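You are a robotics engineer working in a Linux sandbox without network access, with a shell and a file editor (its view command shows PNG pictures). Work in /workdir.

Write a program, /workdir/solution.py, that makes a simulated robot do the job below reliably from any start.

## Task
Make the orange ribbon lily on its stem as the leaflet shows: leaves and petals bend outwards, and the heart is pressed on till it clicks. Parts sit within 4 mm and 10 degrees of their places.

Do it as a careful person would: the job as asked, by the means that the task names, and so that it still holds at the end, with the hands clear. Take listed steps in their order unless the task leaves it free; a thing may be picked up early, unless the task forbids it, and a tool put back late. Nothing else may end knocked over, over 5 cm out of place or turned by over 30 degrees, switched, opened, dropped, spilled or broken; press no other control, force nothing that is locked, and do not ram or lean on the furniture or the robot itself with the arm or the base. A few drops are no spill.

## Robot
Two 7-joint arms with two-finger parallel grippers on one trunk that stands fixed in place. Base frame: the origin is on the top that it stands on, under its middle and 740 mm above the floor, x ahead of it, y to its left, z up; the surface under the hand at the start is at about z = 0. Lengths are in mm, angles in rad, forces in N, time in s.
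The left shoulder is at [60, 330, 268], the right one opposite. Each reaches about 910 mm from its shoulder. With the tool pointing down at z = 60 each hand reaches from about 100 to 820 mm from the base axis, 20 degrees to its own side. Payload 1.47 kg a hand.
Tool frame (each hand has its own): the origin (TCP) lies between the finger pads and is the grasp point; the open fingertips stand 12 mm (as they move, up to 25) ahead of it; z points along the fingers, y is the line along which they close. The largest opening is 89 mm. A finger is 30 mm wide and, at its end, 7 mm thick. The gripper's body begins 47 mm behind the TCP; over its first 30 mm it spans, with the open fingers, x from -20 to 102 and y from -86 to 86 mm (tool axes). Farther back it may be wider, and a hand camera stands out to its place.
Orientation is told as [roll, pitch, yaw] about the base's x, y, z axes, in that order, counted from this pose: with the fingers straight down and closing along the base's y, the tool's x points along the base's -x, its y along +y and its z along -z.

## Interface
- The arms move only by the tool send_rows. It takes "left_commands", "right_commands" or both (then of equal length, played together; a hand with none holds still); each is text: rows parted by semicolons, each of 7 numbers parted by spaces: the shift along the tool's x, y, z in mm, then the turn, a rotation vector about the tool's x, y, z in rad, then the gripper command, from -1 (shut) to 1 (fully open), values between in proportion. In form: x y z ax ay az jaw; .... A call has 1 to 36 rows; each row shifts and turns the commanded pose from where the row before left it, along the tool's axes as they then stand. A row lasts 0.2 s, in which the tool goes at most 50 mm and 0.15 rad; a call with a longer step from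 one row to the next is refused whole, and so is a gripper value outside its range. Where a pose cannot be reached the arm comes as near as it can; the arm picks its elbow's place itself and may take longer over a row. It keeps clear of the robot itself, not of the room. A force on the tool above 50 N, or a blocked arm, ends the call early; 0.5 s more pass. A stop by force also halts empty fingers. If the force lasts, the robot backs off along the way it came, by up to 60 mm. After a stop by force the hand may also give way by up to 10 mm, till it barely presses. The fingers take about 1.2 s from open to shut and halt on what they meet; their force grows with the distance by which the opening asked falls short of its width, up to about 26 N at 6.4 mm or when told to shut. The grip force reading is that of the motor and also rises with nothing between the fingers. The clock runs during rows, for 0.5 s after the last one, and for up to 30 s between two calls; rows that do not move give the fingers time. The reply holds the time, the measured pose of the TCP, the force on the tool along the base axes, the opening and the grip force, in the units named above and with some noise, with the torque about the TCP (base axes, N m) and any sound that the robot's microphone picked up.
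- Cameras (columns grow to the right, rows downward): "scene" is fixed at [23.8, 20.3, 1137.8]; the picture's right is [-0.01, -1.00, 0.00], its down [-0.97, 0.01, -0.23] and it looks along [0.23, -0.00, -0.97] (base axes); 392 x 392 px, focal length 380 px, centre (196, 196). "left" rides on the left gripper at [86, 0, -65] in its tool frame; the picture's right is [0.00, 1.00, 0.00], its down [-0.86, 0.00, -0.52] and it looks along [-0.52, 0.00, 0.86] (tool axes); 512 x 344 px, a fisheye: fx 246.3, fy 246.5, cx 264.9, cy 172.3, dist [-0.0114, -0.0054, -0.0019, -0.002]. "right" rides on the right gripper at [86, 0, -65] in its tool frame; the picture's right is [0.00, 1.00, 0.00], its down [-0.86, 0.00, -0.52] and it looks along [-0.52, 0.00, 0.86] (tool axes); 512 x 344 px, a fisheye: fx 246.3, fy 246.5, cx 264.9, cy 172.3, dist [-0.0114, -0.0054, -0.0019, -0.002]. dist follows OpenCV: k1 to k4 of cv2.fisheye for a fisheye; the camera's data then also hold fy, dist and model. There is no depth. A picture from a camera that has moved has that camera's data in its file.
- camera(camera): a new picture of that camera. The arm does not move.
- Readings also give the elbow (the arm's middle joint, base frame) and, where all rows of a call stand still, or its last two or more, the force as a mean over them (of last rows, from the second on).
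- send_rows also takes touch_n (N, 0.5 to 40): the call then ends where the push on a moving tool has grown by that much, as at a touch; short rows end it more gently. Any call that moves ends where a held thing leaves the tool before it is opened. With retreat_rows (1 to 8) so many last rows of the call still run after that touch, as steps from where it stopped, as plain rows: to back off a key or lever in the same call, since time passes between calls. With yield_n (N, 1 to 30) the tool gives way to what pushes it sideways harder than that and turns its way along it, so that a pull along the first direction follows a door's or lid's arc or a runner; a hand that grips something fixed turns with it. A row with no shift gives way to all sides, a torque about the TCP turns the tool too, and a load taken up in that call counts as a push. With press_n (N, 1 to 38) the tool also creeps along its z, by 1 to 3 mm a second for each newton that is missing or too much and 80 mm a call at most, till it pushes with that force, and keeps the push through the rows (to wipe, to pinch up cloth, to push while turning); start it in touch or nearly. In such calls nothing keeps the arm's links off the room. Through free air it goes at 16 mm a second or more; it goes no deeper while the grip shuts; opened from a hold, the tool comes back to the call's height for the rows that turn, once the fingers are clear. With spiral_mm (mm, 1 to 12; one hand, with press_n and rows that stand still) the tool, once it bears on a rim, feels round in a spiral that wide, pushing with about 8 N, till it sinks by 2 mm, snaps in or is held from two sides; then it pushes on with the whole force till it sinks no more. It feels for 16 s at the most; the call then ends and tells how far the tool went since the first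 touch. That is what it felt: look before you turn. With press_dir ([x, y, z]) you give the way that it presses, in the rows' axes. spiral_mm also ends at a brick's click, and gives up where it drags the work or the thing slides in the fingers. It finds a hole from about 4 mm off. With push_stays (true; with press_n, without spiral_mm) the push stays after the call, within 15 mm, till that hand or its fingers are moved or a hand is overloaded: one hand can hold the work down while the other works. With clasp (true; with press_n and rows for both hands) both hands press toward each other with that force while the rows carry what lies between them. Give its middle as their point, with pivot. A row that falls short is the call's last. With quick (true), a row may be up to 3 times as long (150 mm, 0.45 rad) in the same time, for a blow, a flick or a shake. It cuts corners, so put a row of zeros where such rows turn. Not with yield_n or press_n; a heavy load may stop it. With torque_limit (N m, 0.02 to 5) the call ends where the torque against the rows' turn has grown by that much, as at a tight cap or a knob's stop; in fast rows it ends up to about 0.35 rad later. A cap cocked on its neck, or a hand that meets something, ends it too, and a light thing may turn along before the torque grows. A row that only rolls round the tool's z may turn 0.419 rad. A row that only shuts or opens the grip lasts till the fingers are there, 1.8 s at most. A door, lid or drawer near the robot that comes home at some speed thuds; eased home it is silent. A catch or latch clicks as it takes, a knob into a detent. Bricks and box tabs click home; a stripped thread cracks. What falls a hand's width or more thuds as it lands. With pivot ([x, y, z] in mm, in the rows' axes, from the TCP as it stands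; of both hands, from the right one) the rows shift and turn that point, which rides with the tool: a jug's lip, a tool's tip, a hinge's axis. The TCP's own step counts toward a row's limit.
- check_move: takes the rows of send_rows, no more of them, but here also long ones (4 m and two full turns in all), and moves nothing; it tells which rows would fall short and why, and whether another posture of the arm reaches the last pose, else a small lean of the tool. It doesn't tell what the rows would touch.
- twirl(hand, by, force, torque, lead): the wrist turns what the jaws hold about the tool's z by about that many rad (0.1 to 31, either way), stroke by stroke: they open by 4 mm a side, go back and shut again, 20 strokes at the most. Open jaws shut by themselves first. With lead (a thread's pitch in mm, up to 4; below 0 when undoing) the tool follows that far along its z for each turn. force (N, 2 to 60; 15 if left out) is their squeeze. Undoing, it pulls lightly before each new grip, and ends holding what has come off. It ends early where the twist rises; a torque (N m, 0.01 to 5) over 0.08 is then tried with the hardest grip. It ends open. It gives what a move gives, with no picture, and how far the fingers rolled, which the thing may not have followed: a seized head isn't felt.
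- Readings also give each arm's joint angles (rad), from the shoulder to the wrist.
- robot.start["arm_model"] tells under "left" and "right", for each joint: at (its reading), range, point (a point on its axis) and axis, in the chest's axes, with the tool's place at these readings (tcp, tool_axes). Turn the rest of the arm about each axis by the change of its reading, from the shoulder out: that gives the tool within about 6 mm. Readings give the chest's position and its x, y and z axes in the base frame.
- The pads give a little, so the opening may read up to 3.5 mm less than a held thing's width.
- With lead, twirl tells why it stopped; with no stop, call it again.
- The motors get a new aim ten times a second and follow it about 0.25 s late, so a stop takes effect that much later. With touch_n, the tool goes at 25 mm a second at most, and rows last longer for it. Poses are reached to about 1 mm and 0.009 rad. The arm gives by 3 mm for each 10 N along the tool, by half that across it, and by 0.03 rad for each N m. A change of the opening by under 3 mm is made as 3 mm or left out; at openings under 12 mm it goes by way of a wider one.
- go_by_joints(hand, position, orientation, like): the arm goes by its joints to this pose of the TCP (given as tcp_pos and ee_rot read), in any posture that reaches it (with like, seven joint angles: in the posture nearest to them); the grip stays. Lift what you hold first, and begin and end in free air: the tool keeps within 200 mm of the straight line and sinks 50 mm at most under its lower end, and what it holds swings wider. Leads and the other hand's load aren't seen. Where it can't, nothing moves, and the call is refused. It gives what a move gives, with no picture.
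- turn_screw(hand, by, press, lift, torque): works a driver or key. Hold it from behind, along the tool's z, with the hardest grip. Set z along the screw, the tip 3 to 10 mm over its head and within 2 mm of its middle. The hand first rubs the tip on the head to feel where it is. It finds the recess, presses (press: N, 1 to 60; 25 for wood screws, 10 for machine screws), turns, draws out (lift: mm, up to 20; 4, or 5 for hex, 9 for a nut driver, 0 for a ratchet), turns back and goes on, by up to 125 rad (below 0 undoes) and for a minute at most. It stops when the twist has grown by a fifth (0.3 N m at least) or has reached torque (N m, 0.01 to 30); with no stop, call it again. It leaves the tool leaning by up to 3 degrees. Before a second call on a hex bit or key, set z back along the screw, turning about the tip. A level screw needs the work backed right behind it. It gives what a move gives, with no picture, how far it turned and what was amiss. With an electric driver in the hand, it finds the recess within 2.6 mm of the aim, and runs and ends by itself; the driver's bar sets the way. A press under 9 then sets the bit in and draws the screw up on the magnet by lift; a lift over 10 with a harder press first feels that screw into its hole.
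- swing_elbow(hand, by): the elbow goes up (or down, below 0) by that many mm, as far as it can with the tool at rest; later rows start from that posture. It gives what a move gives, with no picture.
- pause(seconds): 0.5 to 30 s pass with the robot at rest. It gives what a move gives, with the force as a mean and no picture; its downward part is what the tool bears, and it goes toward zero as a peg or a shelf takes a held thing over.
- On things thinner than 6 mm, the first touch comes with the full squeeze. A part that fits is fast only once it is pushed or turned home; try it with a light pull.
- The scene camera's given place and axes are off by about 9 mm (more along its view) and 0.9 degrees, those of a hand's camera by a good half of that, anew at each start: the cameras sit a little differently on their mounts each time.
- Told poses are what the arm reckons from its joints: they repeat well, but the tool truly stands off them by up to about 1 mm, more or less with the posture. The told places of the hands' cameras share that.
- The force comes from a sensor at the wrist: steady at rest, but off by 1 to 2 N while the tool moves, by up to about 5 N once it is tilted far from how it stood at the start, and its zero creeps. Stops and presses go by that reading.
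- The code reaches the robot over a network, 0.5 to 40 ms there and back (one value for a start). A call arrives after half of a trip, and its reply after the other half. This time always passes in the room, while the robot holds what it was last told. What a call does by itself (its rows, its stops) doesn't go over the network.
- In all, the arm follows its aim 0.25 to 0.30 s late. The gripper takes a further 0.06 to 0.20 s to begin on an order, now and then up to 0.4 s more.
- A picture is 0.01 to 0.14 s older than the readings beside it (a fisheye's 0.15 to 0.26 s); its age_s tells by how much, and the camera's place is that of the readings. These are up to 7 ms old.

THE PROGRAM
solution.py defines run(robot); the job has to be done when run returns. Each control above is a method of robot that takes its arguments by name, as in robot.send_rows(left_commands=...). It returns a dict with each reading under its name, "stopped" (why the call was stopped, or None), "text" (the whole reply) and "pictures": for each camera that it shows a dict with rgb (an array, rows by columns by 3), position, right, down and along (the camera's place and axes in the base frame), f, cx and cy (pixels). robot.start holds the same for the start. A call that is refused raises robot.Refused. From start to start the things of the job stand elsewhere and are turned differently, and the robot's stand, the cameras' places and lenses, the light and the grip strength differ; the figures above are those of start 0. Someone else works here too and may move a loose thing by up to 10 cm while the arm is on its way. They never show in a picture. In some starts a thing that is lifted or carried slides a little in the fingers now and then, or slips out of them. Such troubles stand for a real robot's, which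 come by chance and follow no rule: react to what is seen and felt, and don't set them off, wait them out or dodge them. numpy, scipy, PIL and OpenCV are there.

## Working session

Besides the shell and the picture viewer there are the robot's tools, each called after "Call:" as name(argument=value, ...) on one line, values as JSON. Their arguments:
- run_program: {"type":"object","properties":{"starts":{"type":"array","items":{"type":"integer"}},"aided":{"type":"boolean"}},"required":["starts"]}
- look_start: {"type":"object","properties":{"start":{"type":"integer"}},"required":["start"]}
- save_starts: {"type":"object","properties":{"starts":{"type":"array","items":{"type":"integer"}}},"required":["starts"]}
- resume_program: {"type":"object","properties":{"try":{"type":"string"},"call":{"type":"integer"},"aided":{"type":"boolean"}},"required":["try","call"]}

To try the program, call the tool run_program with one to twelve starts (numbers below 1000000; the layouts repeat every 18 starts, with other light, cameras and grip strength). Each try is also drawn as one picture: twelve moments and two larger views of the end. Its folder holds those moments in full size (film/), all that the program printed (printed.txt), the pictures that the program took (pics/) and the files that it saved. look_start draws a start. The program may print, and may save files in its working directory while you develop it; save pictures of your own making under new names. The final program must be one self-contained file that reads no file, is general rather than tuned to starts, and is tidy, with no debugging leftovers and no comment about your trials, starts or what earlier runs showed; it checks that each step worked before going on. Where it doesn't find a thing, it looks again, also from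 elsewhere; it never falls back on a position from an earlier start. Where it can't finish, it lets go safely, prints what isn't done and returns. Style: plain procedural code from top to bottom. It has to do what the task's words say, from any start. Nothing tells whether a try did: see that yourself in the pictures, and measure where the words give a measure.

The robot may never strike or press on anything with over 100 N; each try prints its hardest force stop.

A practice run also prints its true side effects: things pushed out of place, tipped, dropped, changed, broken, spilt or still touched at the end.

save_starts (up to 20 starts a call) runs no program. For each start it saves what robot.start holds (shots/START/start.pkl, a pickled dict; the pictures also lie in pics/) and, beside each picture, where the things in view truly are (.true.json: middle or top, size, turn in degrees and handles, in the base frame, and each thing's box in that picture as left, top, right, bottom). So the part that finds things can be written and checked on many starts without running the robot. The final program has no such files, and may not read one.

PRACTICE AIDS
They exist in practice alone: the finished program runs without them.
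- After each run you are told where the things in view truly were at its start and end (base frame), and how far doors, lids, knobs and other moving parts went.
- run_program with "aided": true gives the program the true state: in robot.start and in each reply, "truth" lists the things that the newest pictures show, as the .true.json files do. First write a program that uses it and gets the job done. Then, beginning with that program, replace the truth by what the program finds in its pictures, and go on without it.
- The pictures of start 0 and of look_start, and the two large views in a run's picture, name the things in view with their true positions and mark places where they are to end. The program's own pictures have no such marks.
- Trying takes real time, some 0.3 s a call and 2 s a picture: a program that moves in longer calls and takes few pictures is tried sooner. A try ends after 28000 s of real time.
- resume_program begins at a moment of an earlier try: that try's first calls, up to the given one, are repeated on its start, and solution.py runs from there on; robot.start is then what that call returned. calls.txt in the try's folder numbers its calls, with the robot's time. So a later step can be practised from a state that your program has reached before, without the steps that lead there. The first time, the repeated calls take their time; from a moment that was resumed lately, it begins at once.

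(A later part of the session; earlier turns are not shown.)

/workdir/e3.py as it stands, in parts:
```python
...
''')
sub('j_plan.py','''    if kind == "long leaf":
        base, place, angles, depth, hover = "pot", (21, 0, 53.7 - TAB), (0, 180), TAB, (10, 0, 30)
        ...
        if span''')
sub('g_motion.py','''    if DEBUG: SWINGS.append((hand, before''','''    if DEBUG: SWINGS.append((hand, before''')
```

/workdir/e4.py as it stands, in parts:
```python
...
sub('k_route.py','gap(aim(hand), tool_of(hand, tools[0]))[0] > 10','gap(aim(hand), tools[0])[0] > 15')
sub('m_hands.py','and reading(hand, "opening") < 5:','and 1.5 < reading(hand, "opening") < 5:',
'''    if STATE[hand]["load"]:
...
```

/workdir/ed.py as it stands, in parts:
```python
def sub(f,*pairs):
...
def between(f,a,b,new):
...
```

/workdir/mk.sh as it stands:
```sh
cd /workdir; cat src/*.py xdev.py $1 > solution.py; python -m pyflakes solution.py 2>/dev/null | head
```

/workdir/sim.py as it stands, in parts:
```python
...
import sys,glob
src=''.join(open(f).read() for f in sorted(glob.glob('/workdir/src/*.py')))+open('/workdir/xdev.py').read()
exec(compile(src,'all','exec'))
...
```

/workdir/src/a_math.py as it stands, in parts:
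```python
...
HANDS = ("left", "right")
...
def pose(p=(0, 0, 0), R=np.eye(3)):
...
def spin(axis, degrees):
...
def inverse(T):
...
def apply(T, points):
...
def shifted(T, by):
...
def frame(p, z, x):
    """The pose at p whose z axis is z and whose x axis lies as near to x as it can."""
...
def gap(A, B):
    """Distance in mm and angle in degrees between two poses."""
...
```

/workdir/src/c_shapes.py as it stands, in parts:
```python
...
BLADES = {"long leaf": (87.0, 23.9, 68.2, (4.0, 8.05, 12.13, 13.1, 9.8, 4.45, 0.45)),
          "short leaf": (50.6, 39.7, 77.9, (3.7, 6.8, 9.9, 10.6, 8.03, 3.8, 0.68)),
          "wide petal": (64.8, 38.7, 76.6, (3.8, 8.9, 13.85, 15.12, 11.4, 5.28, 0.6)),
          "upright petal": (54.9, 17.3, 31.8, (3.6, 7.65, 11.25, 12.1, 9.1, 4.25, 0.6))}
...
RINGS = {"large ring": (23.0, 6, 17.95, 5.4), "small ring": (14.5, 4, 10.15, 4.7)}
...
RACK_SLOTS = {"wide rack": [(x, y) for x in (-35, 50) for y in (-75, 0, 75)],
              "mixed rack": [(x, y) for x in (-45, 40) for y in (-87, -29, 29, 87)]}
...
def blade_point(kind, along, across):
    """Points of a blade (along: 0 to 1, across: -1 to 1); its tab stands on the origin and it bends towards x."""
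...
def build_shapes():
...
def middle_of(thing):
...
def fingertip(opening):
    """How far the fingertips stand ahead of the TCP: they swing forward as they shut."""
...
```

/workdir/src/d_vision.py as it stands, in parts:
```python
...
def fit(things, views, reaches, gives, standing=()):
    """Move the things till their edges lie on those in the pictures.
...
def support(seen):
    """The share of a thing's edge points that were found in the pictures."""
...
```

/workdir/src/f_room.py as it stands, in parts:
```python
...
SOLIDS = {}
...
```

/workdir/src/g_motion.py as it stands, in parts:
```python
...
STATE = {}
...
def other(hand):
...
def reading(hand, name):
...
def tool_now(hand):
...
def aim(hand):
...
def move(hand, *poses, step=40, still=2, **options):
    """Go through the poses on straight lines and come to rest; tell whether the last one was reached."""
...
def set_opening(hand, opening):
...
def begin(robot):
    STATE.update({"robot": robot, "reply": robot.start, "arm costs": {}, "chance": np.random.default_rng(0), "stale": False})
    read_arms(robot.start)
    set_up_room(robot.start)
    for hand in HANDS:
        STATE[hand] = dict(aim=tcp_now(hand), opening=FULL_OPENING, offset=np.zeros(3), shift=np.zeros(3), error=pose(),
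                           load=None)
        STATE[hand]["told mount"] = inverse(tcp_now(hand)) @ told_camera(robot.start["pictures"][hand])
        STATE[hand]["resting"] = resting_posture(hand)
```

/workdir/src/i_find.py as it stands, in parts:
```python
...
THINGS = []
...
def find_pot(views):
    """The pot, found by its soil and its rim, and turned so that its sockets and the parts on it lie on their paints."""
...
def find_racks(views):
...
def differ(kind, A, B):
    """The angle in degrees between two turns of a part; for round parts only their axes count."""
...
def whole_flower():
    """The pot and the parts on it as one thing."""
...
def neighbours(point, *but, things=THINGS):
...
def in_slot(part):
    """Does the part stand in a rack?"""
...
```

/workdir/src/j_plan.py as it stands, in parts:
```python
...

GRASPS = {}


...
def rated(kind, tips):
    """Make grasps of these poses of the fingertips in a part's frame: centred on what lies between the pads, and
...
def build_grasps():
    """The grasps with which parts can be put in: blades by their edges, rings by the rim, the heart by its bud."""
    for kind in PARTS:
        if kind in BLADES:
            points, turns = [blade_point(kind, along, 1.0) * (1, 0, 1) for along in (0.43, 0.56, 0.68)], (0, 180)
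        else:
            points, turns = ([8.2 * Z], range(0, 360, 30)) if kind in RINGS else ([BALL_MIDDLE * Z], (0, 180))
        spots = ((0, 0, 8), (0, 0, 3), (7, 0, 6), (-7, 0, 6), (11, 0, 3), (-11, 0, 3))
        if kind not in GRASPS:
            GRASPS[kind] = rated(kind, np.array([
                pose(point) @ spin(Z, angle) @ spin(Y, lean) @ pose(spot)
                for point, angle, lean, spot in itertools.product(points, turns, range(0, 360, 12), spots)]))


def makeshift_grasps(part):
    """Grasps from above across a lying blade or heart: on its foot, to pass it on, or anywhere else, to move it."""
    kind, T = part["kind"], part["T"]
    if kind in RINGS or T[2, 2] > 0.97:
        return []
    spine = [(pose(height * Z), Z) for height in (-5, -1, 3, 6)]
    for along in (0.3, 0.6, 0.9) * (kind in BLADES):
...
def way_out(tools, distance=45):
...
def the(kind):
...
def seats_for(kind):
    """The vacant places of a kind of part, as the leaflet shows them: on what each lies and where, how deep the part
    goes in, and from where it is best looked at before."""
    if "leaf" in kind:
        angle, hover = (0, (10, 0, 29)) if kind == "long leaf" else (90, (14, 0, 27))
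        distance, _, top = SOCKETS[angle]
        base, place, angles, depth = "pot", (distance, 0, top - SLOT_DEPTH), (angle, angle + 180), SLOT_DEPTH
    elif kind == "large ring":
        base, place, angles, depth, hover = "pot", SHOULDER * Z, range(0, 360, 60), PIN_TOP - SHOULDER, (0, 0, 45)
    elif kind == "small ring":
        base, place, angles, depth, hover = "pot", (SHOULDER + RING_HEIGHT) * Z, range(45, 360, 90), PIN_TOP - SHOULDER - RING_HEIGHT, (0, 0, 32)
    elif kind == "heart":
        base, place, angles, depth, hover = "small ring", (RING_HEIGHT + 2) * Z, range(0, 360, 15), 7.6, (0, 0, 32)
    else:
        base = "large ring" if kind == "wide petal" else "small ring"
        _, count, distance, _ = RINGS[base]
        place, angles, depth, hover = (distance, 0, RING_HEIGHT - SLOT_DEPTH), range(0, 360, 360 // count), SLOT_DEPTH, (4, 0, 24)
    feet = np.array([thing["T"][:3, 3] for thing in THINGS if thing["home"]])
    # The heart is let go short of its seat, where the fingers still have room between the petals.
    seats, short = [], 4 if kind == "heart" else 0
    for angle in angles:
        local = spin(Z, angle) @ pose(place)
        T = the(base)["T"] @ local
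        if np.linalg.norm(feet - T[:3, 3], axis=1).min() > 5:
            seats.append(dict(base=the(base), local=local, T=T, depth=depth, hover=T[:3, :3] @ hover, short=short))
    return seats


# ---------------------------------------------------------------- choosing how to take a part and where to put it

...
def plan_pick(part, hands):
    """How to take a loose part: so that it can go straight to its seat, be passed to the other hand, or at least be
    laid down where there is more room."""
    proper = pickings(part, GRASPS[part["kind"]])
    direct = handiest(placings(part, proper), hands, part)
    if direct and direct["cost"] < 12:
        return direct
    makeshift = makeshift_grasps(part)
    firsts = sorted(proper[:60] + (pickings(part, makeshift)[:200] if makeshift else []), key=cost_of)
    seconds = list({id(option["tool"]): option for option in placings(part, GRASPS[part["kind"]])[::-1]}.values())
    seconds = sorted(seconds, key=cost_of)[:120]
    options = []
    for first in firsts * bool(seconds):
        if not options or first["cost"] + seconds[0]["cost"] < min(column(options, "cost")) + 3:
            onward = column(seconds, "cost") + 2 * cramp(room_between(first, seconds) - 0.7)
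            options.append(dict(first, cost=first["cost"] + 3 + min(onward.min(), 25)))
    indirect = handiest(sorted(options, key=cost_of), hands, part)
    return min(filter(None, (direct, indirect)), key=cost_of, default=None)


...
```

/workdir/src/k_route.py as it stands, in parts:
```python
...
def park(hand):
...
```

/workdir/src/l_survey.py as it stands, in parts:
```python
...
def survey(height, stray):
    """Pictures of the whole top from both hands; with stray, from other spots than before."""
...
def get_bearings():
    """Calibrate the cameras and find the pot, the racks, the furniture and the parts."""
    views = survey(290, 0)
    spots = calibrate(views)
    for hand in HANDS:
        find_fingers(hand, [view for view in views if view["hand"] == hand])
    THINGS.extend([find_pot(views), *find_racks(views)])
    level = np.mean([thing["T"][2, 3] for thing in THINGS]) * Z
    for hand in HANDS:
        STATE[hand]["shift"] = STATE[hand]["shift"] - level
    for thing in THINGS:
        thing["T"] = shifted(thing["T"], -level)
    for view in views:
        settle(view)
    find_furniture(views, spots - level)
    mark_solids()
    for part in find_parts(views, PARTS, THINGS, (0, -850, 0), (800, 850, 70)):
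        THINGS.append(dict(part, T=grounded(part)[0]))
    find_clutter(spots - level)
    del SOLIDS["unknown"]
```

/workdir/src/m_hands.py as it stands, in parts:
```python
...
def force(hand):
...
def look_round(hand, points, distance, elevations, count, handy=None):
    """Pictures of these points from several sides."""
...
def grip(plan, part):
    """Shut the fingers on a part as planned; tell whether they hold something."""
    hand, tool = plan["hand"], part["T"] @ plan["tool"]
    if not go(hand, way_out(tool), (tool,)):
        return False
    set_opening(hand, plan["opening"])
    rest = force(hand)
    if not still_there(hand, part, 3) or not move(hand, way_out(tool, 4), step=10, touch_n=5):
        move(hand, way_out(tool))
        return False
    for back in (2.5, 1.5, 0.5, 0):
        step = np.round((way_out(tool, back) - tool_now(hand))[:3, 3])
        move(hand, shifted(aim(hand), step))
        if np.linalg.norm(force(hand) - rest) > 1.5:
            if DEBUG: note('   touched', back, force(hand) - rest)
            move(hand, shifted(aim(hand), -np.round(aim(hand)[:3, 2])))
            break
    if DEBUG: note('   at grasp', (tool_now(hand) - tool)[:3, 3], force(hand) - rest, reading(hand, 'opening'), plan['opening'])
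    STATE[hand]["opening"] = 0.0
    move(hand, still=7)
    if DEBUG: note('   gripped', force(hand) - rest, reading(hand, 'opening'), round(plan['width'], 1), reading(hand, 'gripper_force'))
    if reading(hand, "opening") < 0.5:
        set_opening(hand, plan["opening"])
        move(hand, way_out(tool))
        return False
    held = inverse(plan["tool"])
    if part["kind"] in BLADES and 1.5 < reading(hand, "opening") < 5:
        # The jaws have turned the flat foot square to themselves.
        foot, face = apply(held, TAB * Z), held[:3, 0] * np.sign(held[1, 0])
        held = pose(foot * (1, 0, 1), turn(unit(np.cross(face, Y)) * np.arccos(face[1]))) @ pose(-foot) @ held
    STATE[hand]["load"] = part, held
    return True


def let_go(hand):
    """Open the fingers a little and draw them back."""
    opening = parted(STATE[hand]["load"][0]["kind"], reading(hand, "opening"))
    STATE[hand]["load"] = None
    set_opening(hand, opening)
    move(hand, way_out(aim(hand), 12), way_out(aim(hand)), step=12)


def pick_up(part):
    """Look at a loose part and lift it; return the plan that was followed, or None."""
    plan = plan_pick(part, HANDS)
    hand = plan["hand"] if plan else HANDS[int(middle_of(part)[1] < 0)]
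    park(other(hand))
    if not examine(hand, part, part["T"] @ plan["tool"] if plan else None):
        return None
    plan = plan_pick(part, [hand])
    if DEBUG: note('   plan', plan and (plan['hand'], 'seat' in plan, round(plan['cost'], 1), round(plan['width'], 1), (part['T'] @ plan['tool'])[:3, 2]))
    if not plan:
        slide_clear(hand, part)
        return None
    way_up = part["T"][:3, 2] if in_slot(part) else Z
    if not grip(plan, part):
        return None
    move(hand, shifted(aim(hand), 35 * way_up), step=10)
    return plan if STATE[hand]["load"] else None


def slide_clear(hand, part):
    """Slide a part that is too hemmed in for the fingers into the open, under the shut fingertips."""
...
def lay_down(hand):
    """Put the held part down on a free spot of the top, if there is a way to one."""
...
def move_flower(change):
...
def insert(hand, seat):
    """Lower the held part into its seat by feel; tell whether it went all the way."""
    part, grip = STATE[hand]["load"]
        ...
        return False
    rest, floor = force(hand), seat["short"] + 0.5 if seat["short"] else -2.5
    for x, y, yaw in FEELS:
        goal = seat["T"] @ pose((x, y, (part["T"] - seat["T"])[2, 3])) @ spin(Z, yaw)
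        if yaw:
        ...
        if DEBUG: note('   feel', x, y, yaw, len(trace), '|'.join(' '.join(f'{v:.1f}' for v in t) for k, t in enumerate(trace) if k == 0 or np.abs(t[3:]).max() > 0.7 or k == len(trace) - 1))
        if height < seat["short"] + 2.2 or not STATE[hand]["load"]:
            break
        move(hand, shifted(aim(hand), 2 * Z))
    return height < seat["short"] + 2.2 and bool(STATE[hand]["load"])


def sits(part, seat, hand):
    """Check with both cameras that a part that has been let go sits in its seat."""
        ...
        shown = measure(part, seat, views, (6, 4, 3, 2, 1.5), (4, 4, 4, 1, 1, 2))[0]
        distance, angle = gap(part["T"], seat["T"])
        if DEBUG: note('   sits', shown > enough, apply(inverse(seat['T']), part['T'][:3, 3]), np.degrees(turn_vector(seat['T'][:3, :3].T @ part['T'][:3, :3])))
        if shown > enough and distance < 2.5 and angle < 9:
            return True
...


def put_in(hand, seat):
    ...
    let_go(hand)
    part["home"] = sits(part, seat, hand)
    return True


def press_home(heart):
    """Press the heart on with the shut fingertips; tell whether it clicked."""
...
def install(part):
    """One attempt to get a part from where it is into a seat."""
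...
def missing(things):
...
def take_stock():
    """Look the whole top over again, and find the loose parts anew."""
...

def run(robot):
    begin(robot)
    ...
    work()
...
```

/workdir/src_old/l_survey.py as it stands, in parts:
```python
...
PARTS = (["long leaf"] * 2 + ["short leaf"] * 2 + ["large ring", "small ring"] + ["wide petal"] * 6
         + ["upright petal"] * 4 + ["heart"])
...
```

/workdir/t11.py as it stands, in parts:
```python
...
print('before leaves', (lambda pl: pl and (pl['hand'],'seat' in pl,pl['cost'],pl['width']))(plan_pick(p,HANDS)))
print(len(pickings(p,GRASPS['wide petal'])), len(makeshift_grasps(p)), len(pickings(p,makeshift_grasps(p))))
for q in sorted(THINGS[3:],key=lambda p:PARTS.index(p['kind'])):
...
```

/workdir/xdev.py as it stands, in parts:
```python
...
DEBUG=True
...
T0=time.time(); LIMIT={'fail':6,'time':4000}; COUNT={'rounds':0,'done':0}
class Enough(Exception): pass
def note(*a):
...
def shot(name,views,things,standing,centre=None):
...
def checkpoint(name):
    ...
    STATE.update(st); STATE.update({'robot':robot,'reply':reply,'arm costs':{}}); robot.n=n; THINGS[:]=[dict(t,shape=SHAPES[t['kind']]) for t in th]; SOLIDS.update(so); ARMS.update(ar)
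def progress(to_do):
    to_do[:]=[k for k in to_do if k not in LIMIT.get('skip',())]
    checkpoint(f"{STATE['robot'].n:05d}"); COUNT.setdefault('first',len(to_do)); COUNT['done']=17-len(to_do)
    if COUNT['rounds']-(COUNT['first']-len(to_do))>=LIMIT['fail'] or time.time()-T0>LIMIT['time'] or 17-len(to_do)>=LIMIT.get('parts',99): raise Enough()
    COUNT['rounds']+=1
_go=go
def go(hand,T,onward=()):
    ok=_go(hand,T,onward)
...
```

View /workdir/v/a.png

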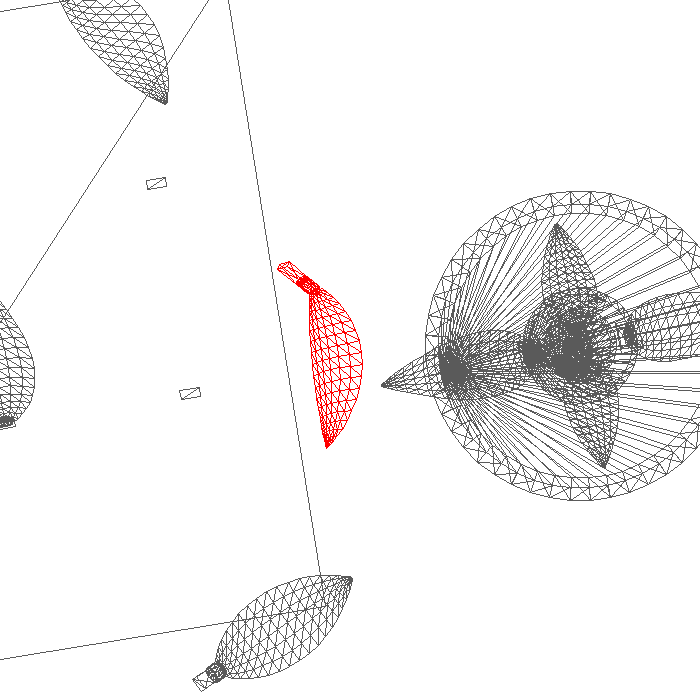

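```bash
cd /workdir; cat > e.py <<'E'
from ed import *
sub('j_plan.py','GRASPS = {}\n','GRASPS, PINCHES = {}, {}\n',
'''                for point, angle, lean, spot in itertools.product(points, turns, range(0, 360, 12), spots)]))
''','''                for point, angle, lean, spot in itertools.product(points, turns, range(0, 360, 12), spots)]))
    for kind in BLADES:
        tips = []
        for along, across in itertools.product((0.2, 0.4, 0.6, 0.8), (-1.0, 1.0)):
            edge, rib, onward = blade_point(kind, np.array([along, along, along + 0.05]), np.array([across, 0, 0]))
            tips += [frame(edge, rib - edge, onward - rib) @ spin(Z, flip) @ spin(Y, lean) @ spin(X, tilt) @ pose(depth * Z)
                     for flip, lean, tilt, depth in itertools.product((0, 180), range(-90, 91, 30), (-15, 0, 15), (6, 10))]
        PINCHES[kind] = [dict(grasp, cost=grasp["cost"] + 5) for grasp in rated(kind, np.array(tips)) if grasp["width"] < 12]
''','''"""The grasps with which parts can be put in: blades by their edges, rings by the rim, the heart by its bud."""''',
'''"""The grasps with which parts can be put in: blades by their edges, rings by the rim, the heart by its bud.
    Where a blade is hemmed in, it can also be pinched by its faces."""''',
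'''    makeshift = makeshift_grasps(part)
''','''    makeshift = makeshift_grasps(part) + PINCHES.get(part["kind"], [])
''','''4 if kind == "heart" else 0''','''5 if kind == "heart" else 0''',
'''# ---------------------------------------------------------------- choosing how''','''def in_seat(part, seat):
    """Is a part, as last measured, in this seat?"""
    T = seat["base"]["T"] @ seat["local"]
    return gap(part["T"], T)[0] < 3 and differ(part["kind"], part["T"][:3, :3], T[:3, :3]) < 9


# ---------------------------------------------------------------- choosing how''')
sub('m_hands.py','''    if part["kind"] in BLADES and 1.5 < reading(hand, "opening") < 5:''',
'''    if part["kind"] in BLADES and 1.5 < reading(hand, "opening") < 5 and apply(plan["tool"], fingertip(0) * Z)[2] < 20:''',
'''        return None
    plan = plan_pick(part, [hand])
''','''        return None
    for seat in seats_for(part["kind"]):
        if in_seat(part, seat):
            part.update(home=True, seat=seat)
            return None
    plan = plan_pick(part, [hand])
''','''    if not plan:
        slide_clear(hand, part)
        return None''','''    if not plan:
        if middle_of(part)[2] < 35:
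            slide_clear(hand, part)
        return None''',
'''    rest, floor = force(hand), seat["short"] + 0.5 if seat["short"] else -2.5
''','''    rest = force(hand)
    floor, deep_enough = (1, seat["short"] + 1) if seat["short"] else (-2.5, 2.2)
''','''        if height < seat["short"] + 2.2 or not STATE[hand]["load"]:
            break
        move(hand, shifted(aim(hand), 2 * Z))
    return height < seat["short"] + 2.2 and bool(STATE[hand]["load"])''','''        if height < deep_enough or not STATE[hand]["load"]:
            break
        move(hand, shifted(aim(hand), 2 * Z))
    if seat["short"] and push[2] > 1:
        move(hand, shifted(aim(hand), 2 * Z))
    if DEBUG: note('   before release', (part['T'] - seat['T'])[:3, 3], force(hand) - rest, reading(hand, 'opening')); STATE['rest'] = rest
    return height < deep_enough and bool(STATE[hand]["load"])''',
'''    set_opening(hand, opening)
    move(hand, way_out(aim(hand), 12)''','''    set_opening(hand, opening)
    if DEBUG: note('   released', force(hand) - STATE.get('rest', 0), reading(hand, 'opening'))
    move(hand, way_out(aim(hand), 12)''',
'''        distance, angle = gap(part["T"], seat["T"])
        if DEBUG: note('   sits',''','''        if DEBUG: note('   sits',''',
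'''        if shown > enough and distance < 2.5 and angle < 9:''','''        if shown > enough and in_seat(part, seat):''',
'''    part["home"] = sits(part, seat, hand)
''','''    part.update(home=sits(part, seat, hand), seat=seat)
''',
'''        rest = force(hand)
        for _ in range(35):
            move(hand, shifted(aim(hand), np.round((tool - tool_now(hand))[:3, 3]) * (1, 1, 0) - Z))
            clicked = "snap" in STATE["reply"]["text"] or "click" in STATE["reply"]["text"]
            if DEBUG: note('   press', (tool_now(hand) - tool)[:3, 3], force(hand) - rest, clicked)
            if clicked or (force(hand) - rest)[2] > 35 or (tool_now(hand) - tool)[2, 3] < -7:
                break
''','''        rest = force(hand)
        for _ in range(35):
            move(hand, shifted(aim(hand), np.round((tool - tool_now(hand))[:3, 3]) * (1, 1, 0) - Z))
            clicked = "snap" in STATE["reply"]["text"] or "click" in STATE["reply"]["text"]
            if DEBUG: note('   press', (tool_now(hand) - tool)[:3, 3], force(hand) - rest, clicked)
            if clicked or (force(hand) - rest)[2] > 35 or (tool_now(hand) - tool)[2, 3] < -7:
                break
''')
between('m_hands.py','def run(robot):',None,'''def inspect():
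    """Look at the flower from all round; parts that have left their seats count as loose again."""
    parts = [thing for thing in THINGS if thing["home"] and thing["kind"] != "pot"]
    views = []
    for hand in HANDS:
        park(other(hand))
        views += look_round(hand, np.array([middle_of(part) for part in parts]), 250, (15, 35, 55), 3)
    flower = whole_flower()
    views = [dict(view, slack=1.0) for view in views]
    if support(fit([flower], views, (5, 3, 2, 1.5), [(0.2, 0.2, 2, 3, 3, 1)])) < 0.45:
        STATE["stale"] = True
        return
    move_flower(flower["T"] @ inverse(the("pot")["T"]))
    for part in parts:
        found = dict(part)
        seen = fit([found], [dict(view, slack=0.1) for view in views], (4, 3, 2, 1.5), [(4, 4, 4, 1, 1, 2)],
                   neighbours(middle_of(part), part))
        if DEBUG: note('   inspect', part['kind'], round(support(seen), 2), seen[..., 1].sum().round(), np.array(gap(found['T'], part['seat']['base']['T'] @ part['seat']['local'])))
        if part["kind"] not in RINGS and seen[..., 1].sum() > 60:
            part["home"] = support(seen) > 0.4 and in_seat(found, part["seat"])
    if DEBUG: shot('inspect', views, parts, [the('pot')])
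    STATE["checked"] = all(part["home"] for part in parts)


def still_to_do():
    steps = missing([thing for thing in THINGS if thing["home"]])
    return steps + ["press the heart home"] * (not STATE["clicked"]) + ["check the flower"] * (not STATE["checked"])


def work():
    """Do the next step again and again, till all is done or nothing has come of many attempts."""
    fewest, attempts = len(still_to_do()), 0
    while still_to_do() and attempts < 14:
        to_do = still_to_do()
        if DEBUG: progress(to_do)
        loose = [thing for thing in THINGS if thing["kind"] == to_do[0] and not thing["home"]]
        holders = [hand for hand in HANDS if STATE[hand]["load"]]
        if holders:
            park(other(holders[0]))
            lay_down(holders[0])
        elif STATE["stale"] or to_do[0] in PARTS and not loose:
            take_stock()
        elif loose:
            part = min(loose, key=lambda thing: thing["failures"] + 0.5 * in_slot(thing))
            if DEBUG: note('PART', part['kind'], middle_of(part), 'slot' if in_slot(part) else '', part['failures'])
            install(part)
            part["failures"] += 1
        elif not STATE["clicked"]:
            STATE["clicked"] = press_home(the("heart"))
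        else:
            inspect()
        attempts = 0 if len(still_to_do()) < fewest else attempts + 1
        fewest = min(fewest, len(still_to_do()))


def run(robot):
    begin(robot)
    build_shapes()
    build_grasps()
    if get_bearings():
        work()
    for hand in HANDS:
        if STATE[hand]["load"]:
            lay_down(hand)
        park(hand)
    print("Not done: " + ", ".join(still_to_do()) if still_to_do() else "The lily is finished.")
''')
sub('g_motion.py','''    STATE.update({"robot": robot, "reply": robot.start, "arm costs": {}, "chance": np.random.default_rng(0), "stale": False})
''','''    STATE.update(robot=robot, reply=robot.start, chance=np.random.default_rng(0), stale=False, clicked=False, checked=False)
    STATE["arm costs"] = {}
''')
sub('l_survey.py','''    """Calibrate the cameras and find the pot, the racks, the furniture and the parts."""''','''    """Calibrate the cameras and find the pot, the racks, the furniture and the parts; tell whether the pot was found."""''',
'''    THINGS.extend([find_pot(views), *find_racks(views)])
''','''    for last_look in (False, False, True):
        pot, racks = find_pot(views), find_racks(views)
        if last_look or pot and len(racks) == len(RACK_SLOTS):
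            break
        views = survey(320, 1)
    if not pot:
        return False
    THINGS.extend([pot, *racks])
''','''    del SOLIDS["unknown"]
''','''    del SOLIDS["unknown"]
    return True
''')
E
python e.py; python - <<'E'
s=open('/workdir/xdev.py').read()
a=s.index('def progress'); b=s.index('_go=go')
s=s[:a]+'''def progress(to_do):
    checkpoint(f"{STATE['robot'].n:05d}"); COUNT.setdefault('first',len(to_do))
    if COUNT['rounds']-(COUNT['first']-len(to_do))>=LIMIT['fail'] or time.time()-T0>LIMIT['time'] or COUNT['first']-len(to_do)>=LIMIT.get('parts',99): raise Enough()
    COUNT['rounds']+=1
_still=still_to_do
def still_to_do(): return [k for k in _still() if k not in LIMIT.get('skip',())]
'''+s[b:]
open('/workdir/xdev.py','w').write(s)
E
export OMP_NUM_THREADS=1 OPENBLAS_NUM_THREADS=1; sed -i 's/makeshift_grasps(p)/makeshift_grasps(p)+PINCHES["wide petal"]/g' t11.py; (python t.py 14 0 4 > o1 2>&1 &) ; python t11.py; python t.py 1 2; cat o1
```

```text
[[ -0.82   0.16  -0.56 323.98]
 [  0.34  -0.64  -0.68 196.9 ]
 [ -0.46  -0.75   0.47   3.11]
 [  0.     0.     0.     1.  ]] [[ -0.19  -0.98   0.   291.9 ]
 [  0.98  -0.19   0.    78.08]
 [ -0.     0.     1.    -0.04]
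 [  0.     0.     0.     1.  ]]
before leaves ('left', False, np.float64(15.268716273316397), np.float64(1.520076852145112))
0 2082 14
0 2082 6
1 102 lon:Hr7/10/w6/m[440,60,300]/3 lon^:r4/1/0 sho:Hr7/0/w5/m[440,180,150]/4 sho^:r4/3/0 lar^:l3/12/12 sma^:l5/7/12 wid:l4/3/48 wid:r4/4/48 wid:l4/33/12 wid:l5/3/36 wid:l7/8/36 wid^:l4/37/36 upr:Hr7/0/w6/m[440,60,300]/2 upr:Hr10/0/w5/m[440,180,150]/2 upr^:r5/2/0 upr^:r5/3/0 hea:Hr11/0/w11/m[440,60,300]/6
2 108 lon:Hr8/0/w6/m[200,-60,150]/3 lon^:r5/37/36 sho:Hr8/0/w5/m[200,-60,150]/3 sho^:r6/2/0 lar^:l2/2/0 sma^:l5/11/12 wid:l5/3/48 wid:l4/4/48 wid:l3/3/36 wid:Hl8/0/w7/m[200,-60,150]/4 wid:Hl9/10/w8/m[200,-60,150]/4 wid^:l4/2/0 upr:Hr31/10/w3/m[360,-120,150]/5 upr:Hr11/10/w6/m[200,-60,150]/2 upr^:r6/26/24 upr^:r6/9/12 hea:Hr11/10/w11/m[200,-60,150]/6
14 101 lon:Hr8/20/w2/m[440,-180,150]/2 lon^:r4/38/36 sho:Hr7/0/w5/m[440,-180,150]/4 sho^:r5/3/0 lar^:l3/1/0 sma:Hl10/1/w29/m[360,0,380]/3 wid:l5/20/24 wid:l7/4/48 wid:l8/44/0 wid:l6/9/24 wid:l6/8/36 wid^:l4/1/0 upr:Hl15/25/w6/m[440,180,150]/2 upr:Hr7/0/w3/m[280,0,380]/3 upr^:r5/15/12 upr^:r6/3/0 hea:Hr12/25/w11/m[440,180,150]/6
{'long leaf': 904, 'short leaf': 1050, 'large ring': 2160, 'small ring': 2160, 'wide petal': 970, 'upright petal': 1020, 'heart': 360} 2.0074095726013184
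0 118 lon:Hr7/10/w5/m[360,-120,150]/3 lon^:r5/2/0 sho:Hr8/0/w5/m[440,-60,220]/3 sho^:r5/3/0 lar^:l5/23/24 sma^:l4/1/0 wid:l4/4/48 wid:l7/1/36 wid:l4/8/36 wid:Hl13/0/w26/m[440,-60,220]/4 wid:Hl16/27/w2/m[440,-60,220]/5 wid^:l4/15/12 upr:Hr9/10/w7/m[280,-120,150]/2 upr:Hr10/10/w7/m[440,-60,220]/2 upr^:r6/27/24 upr^:r7/3/0 hea:Hr13/20/w12/m[440,-60,220]/6
```

```bash
cd /workdir; cat > x8.py <<'E'
LIMIT.update(fail=9,time=3800)
E
sh mk.sh x8.py
```

```text
(no output)
```

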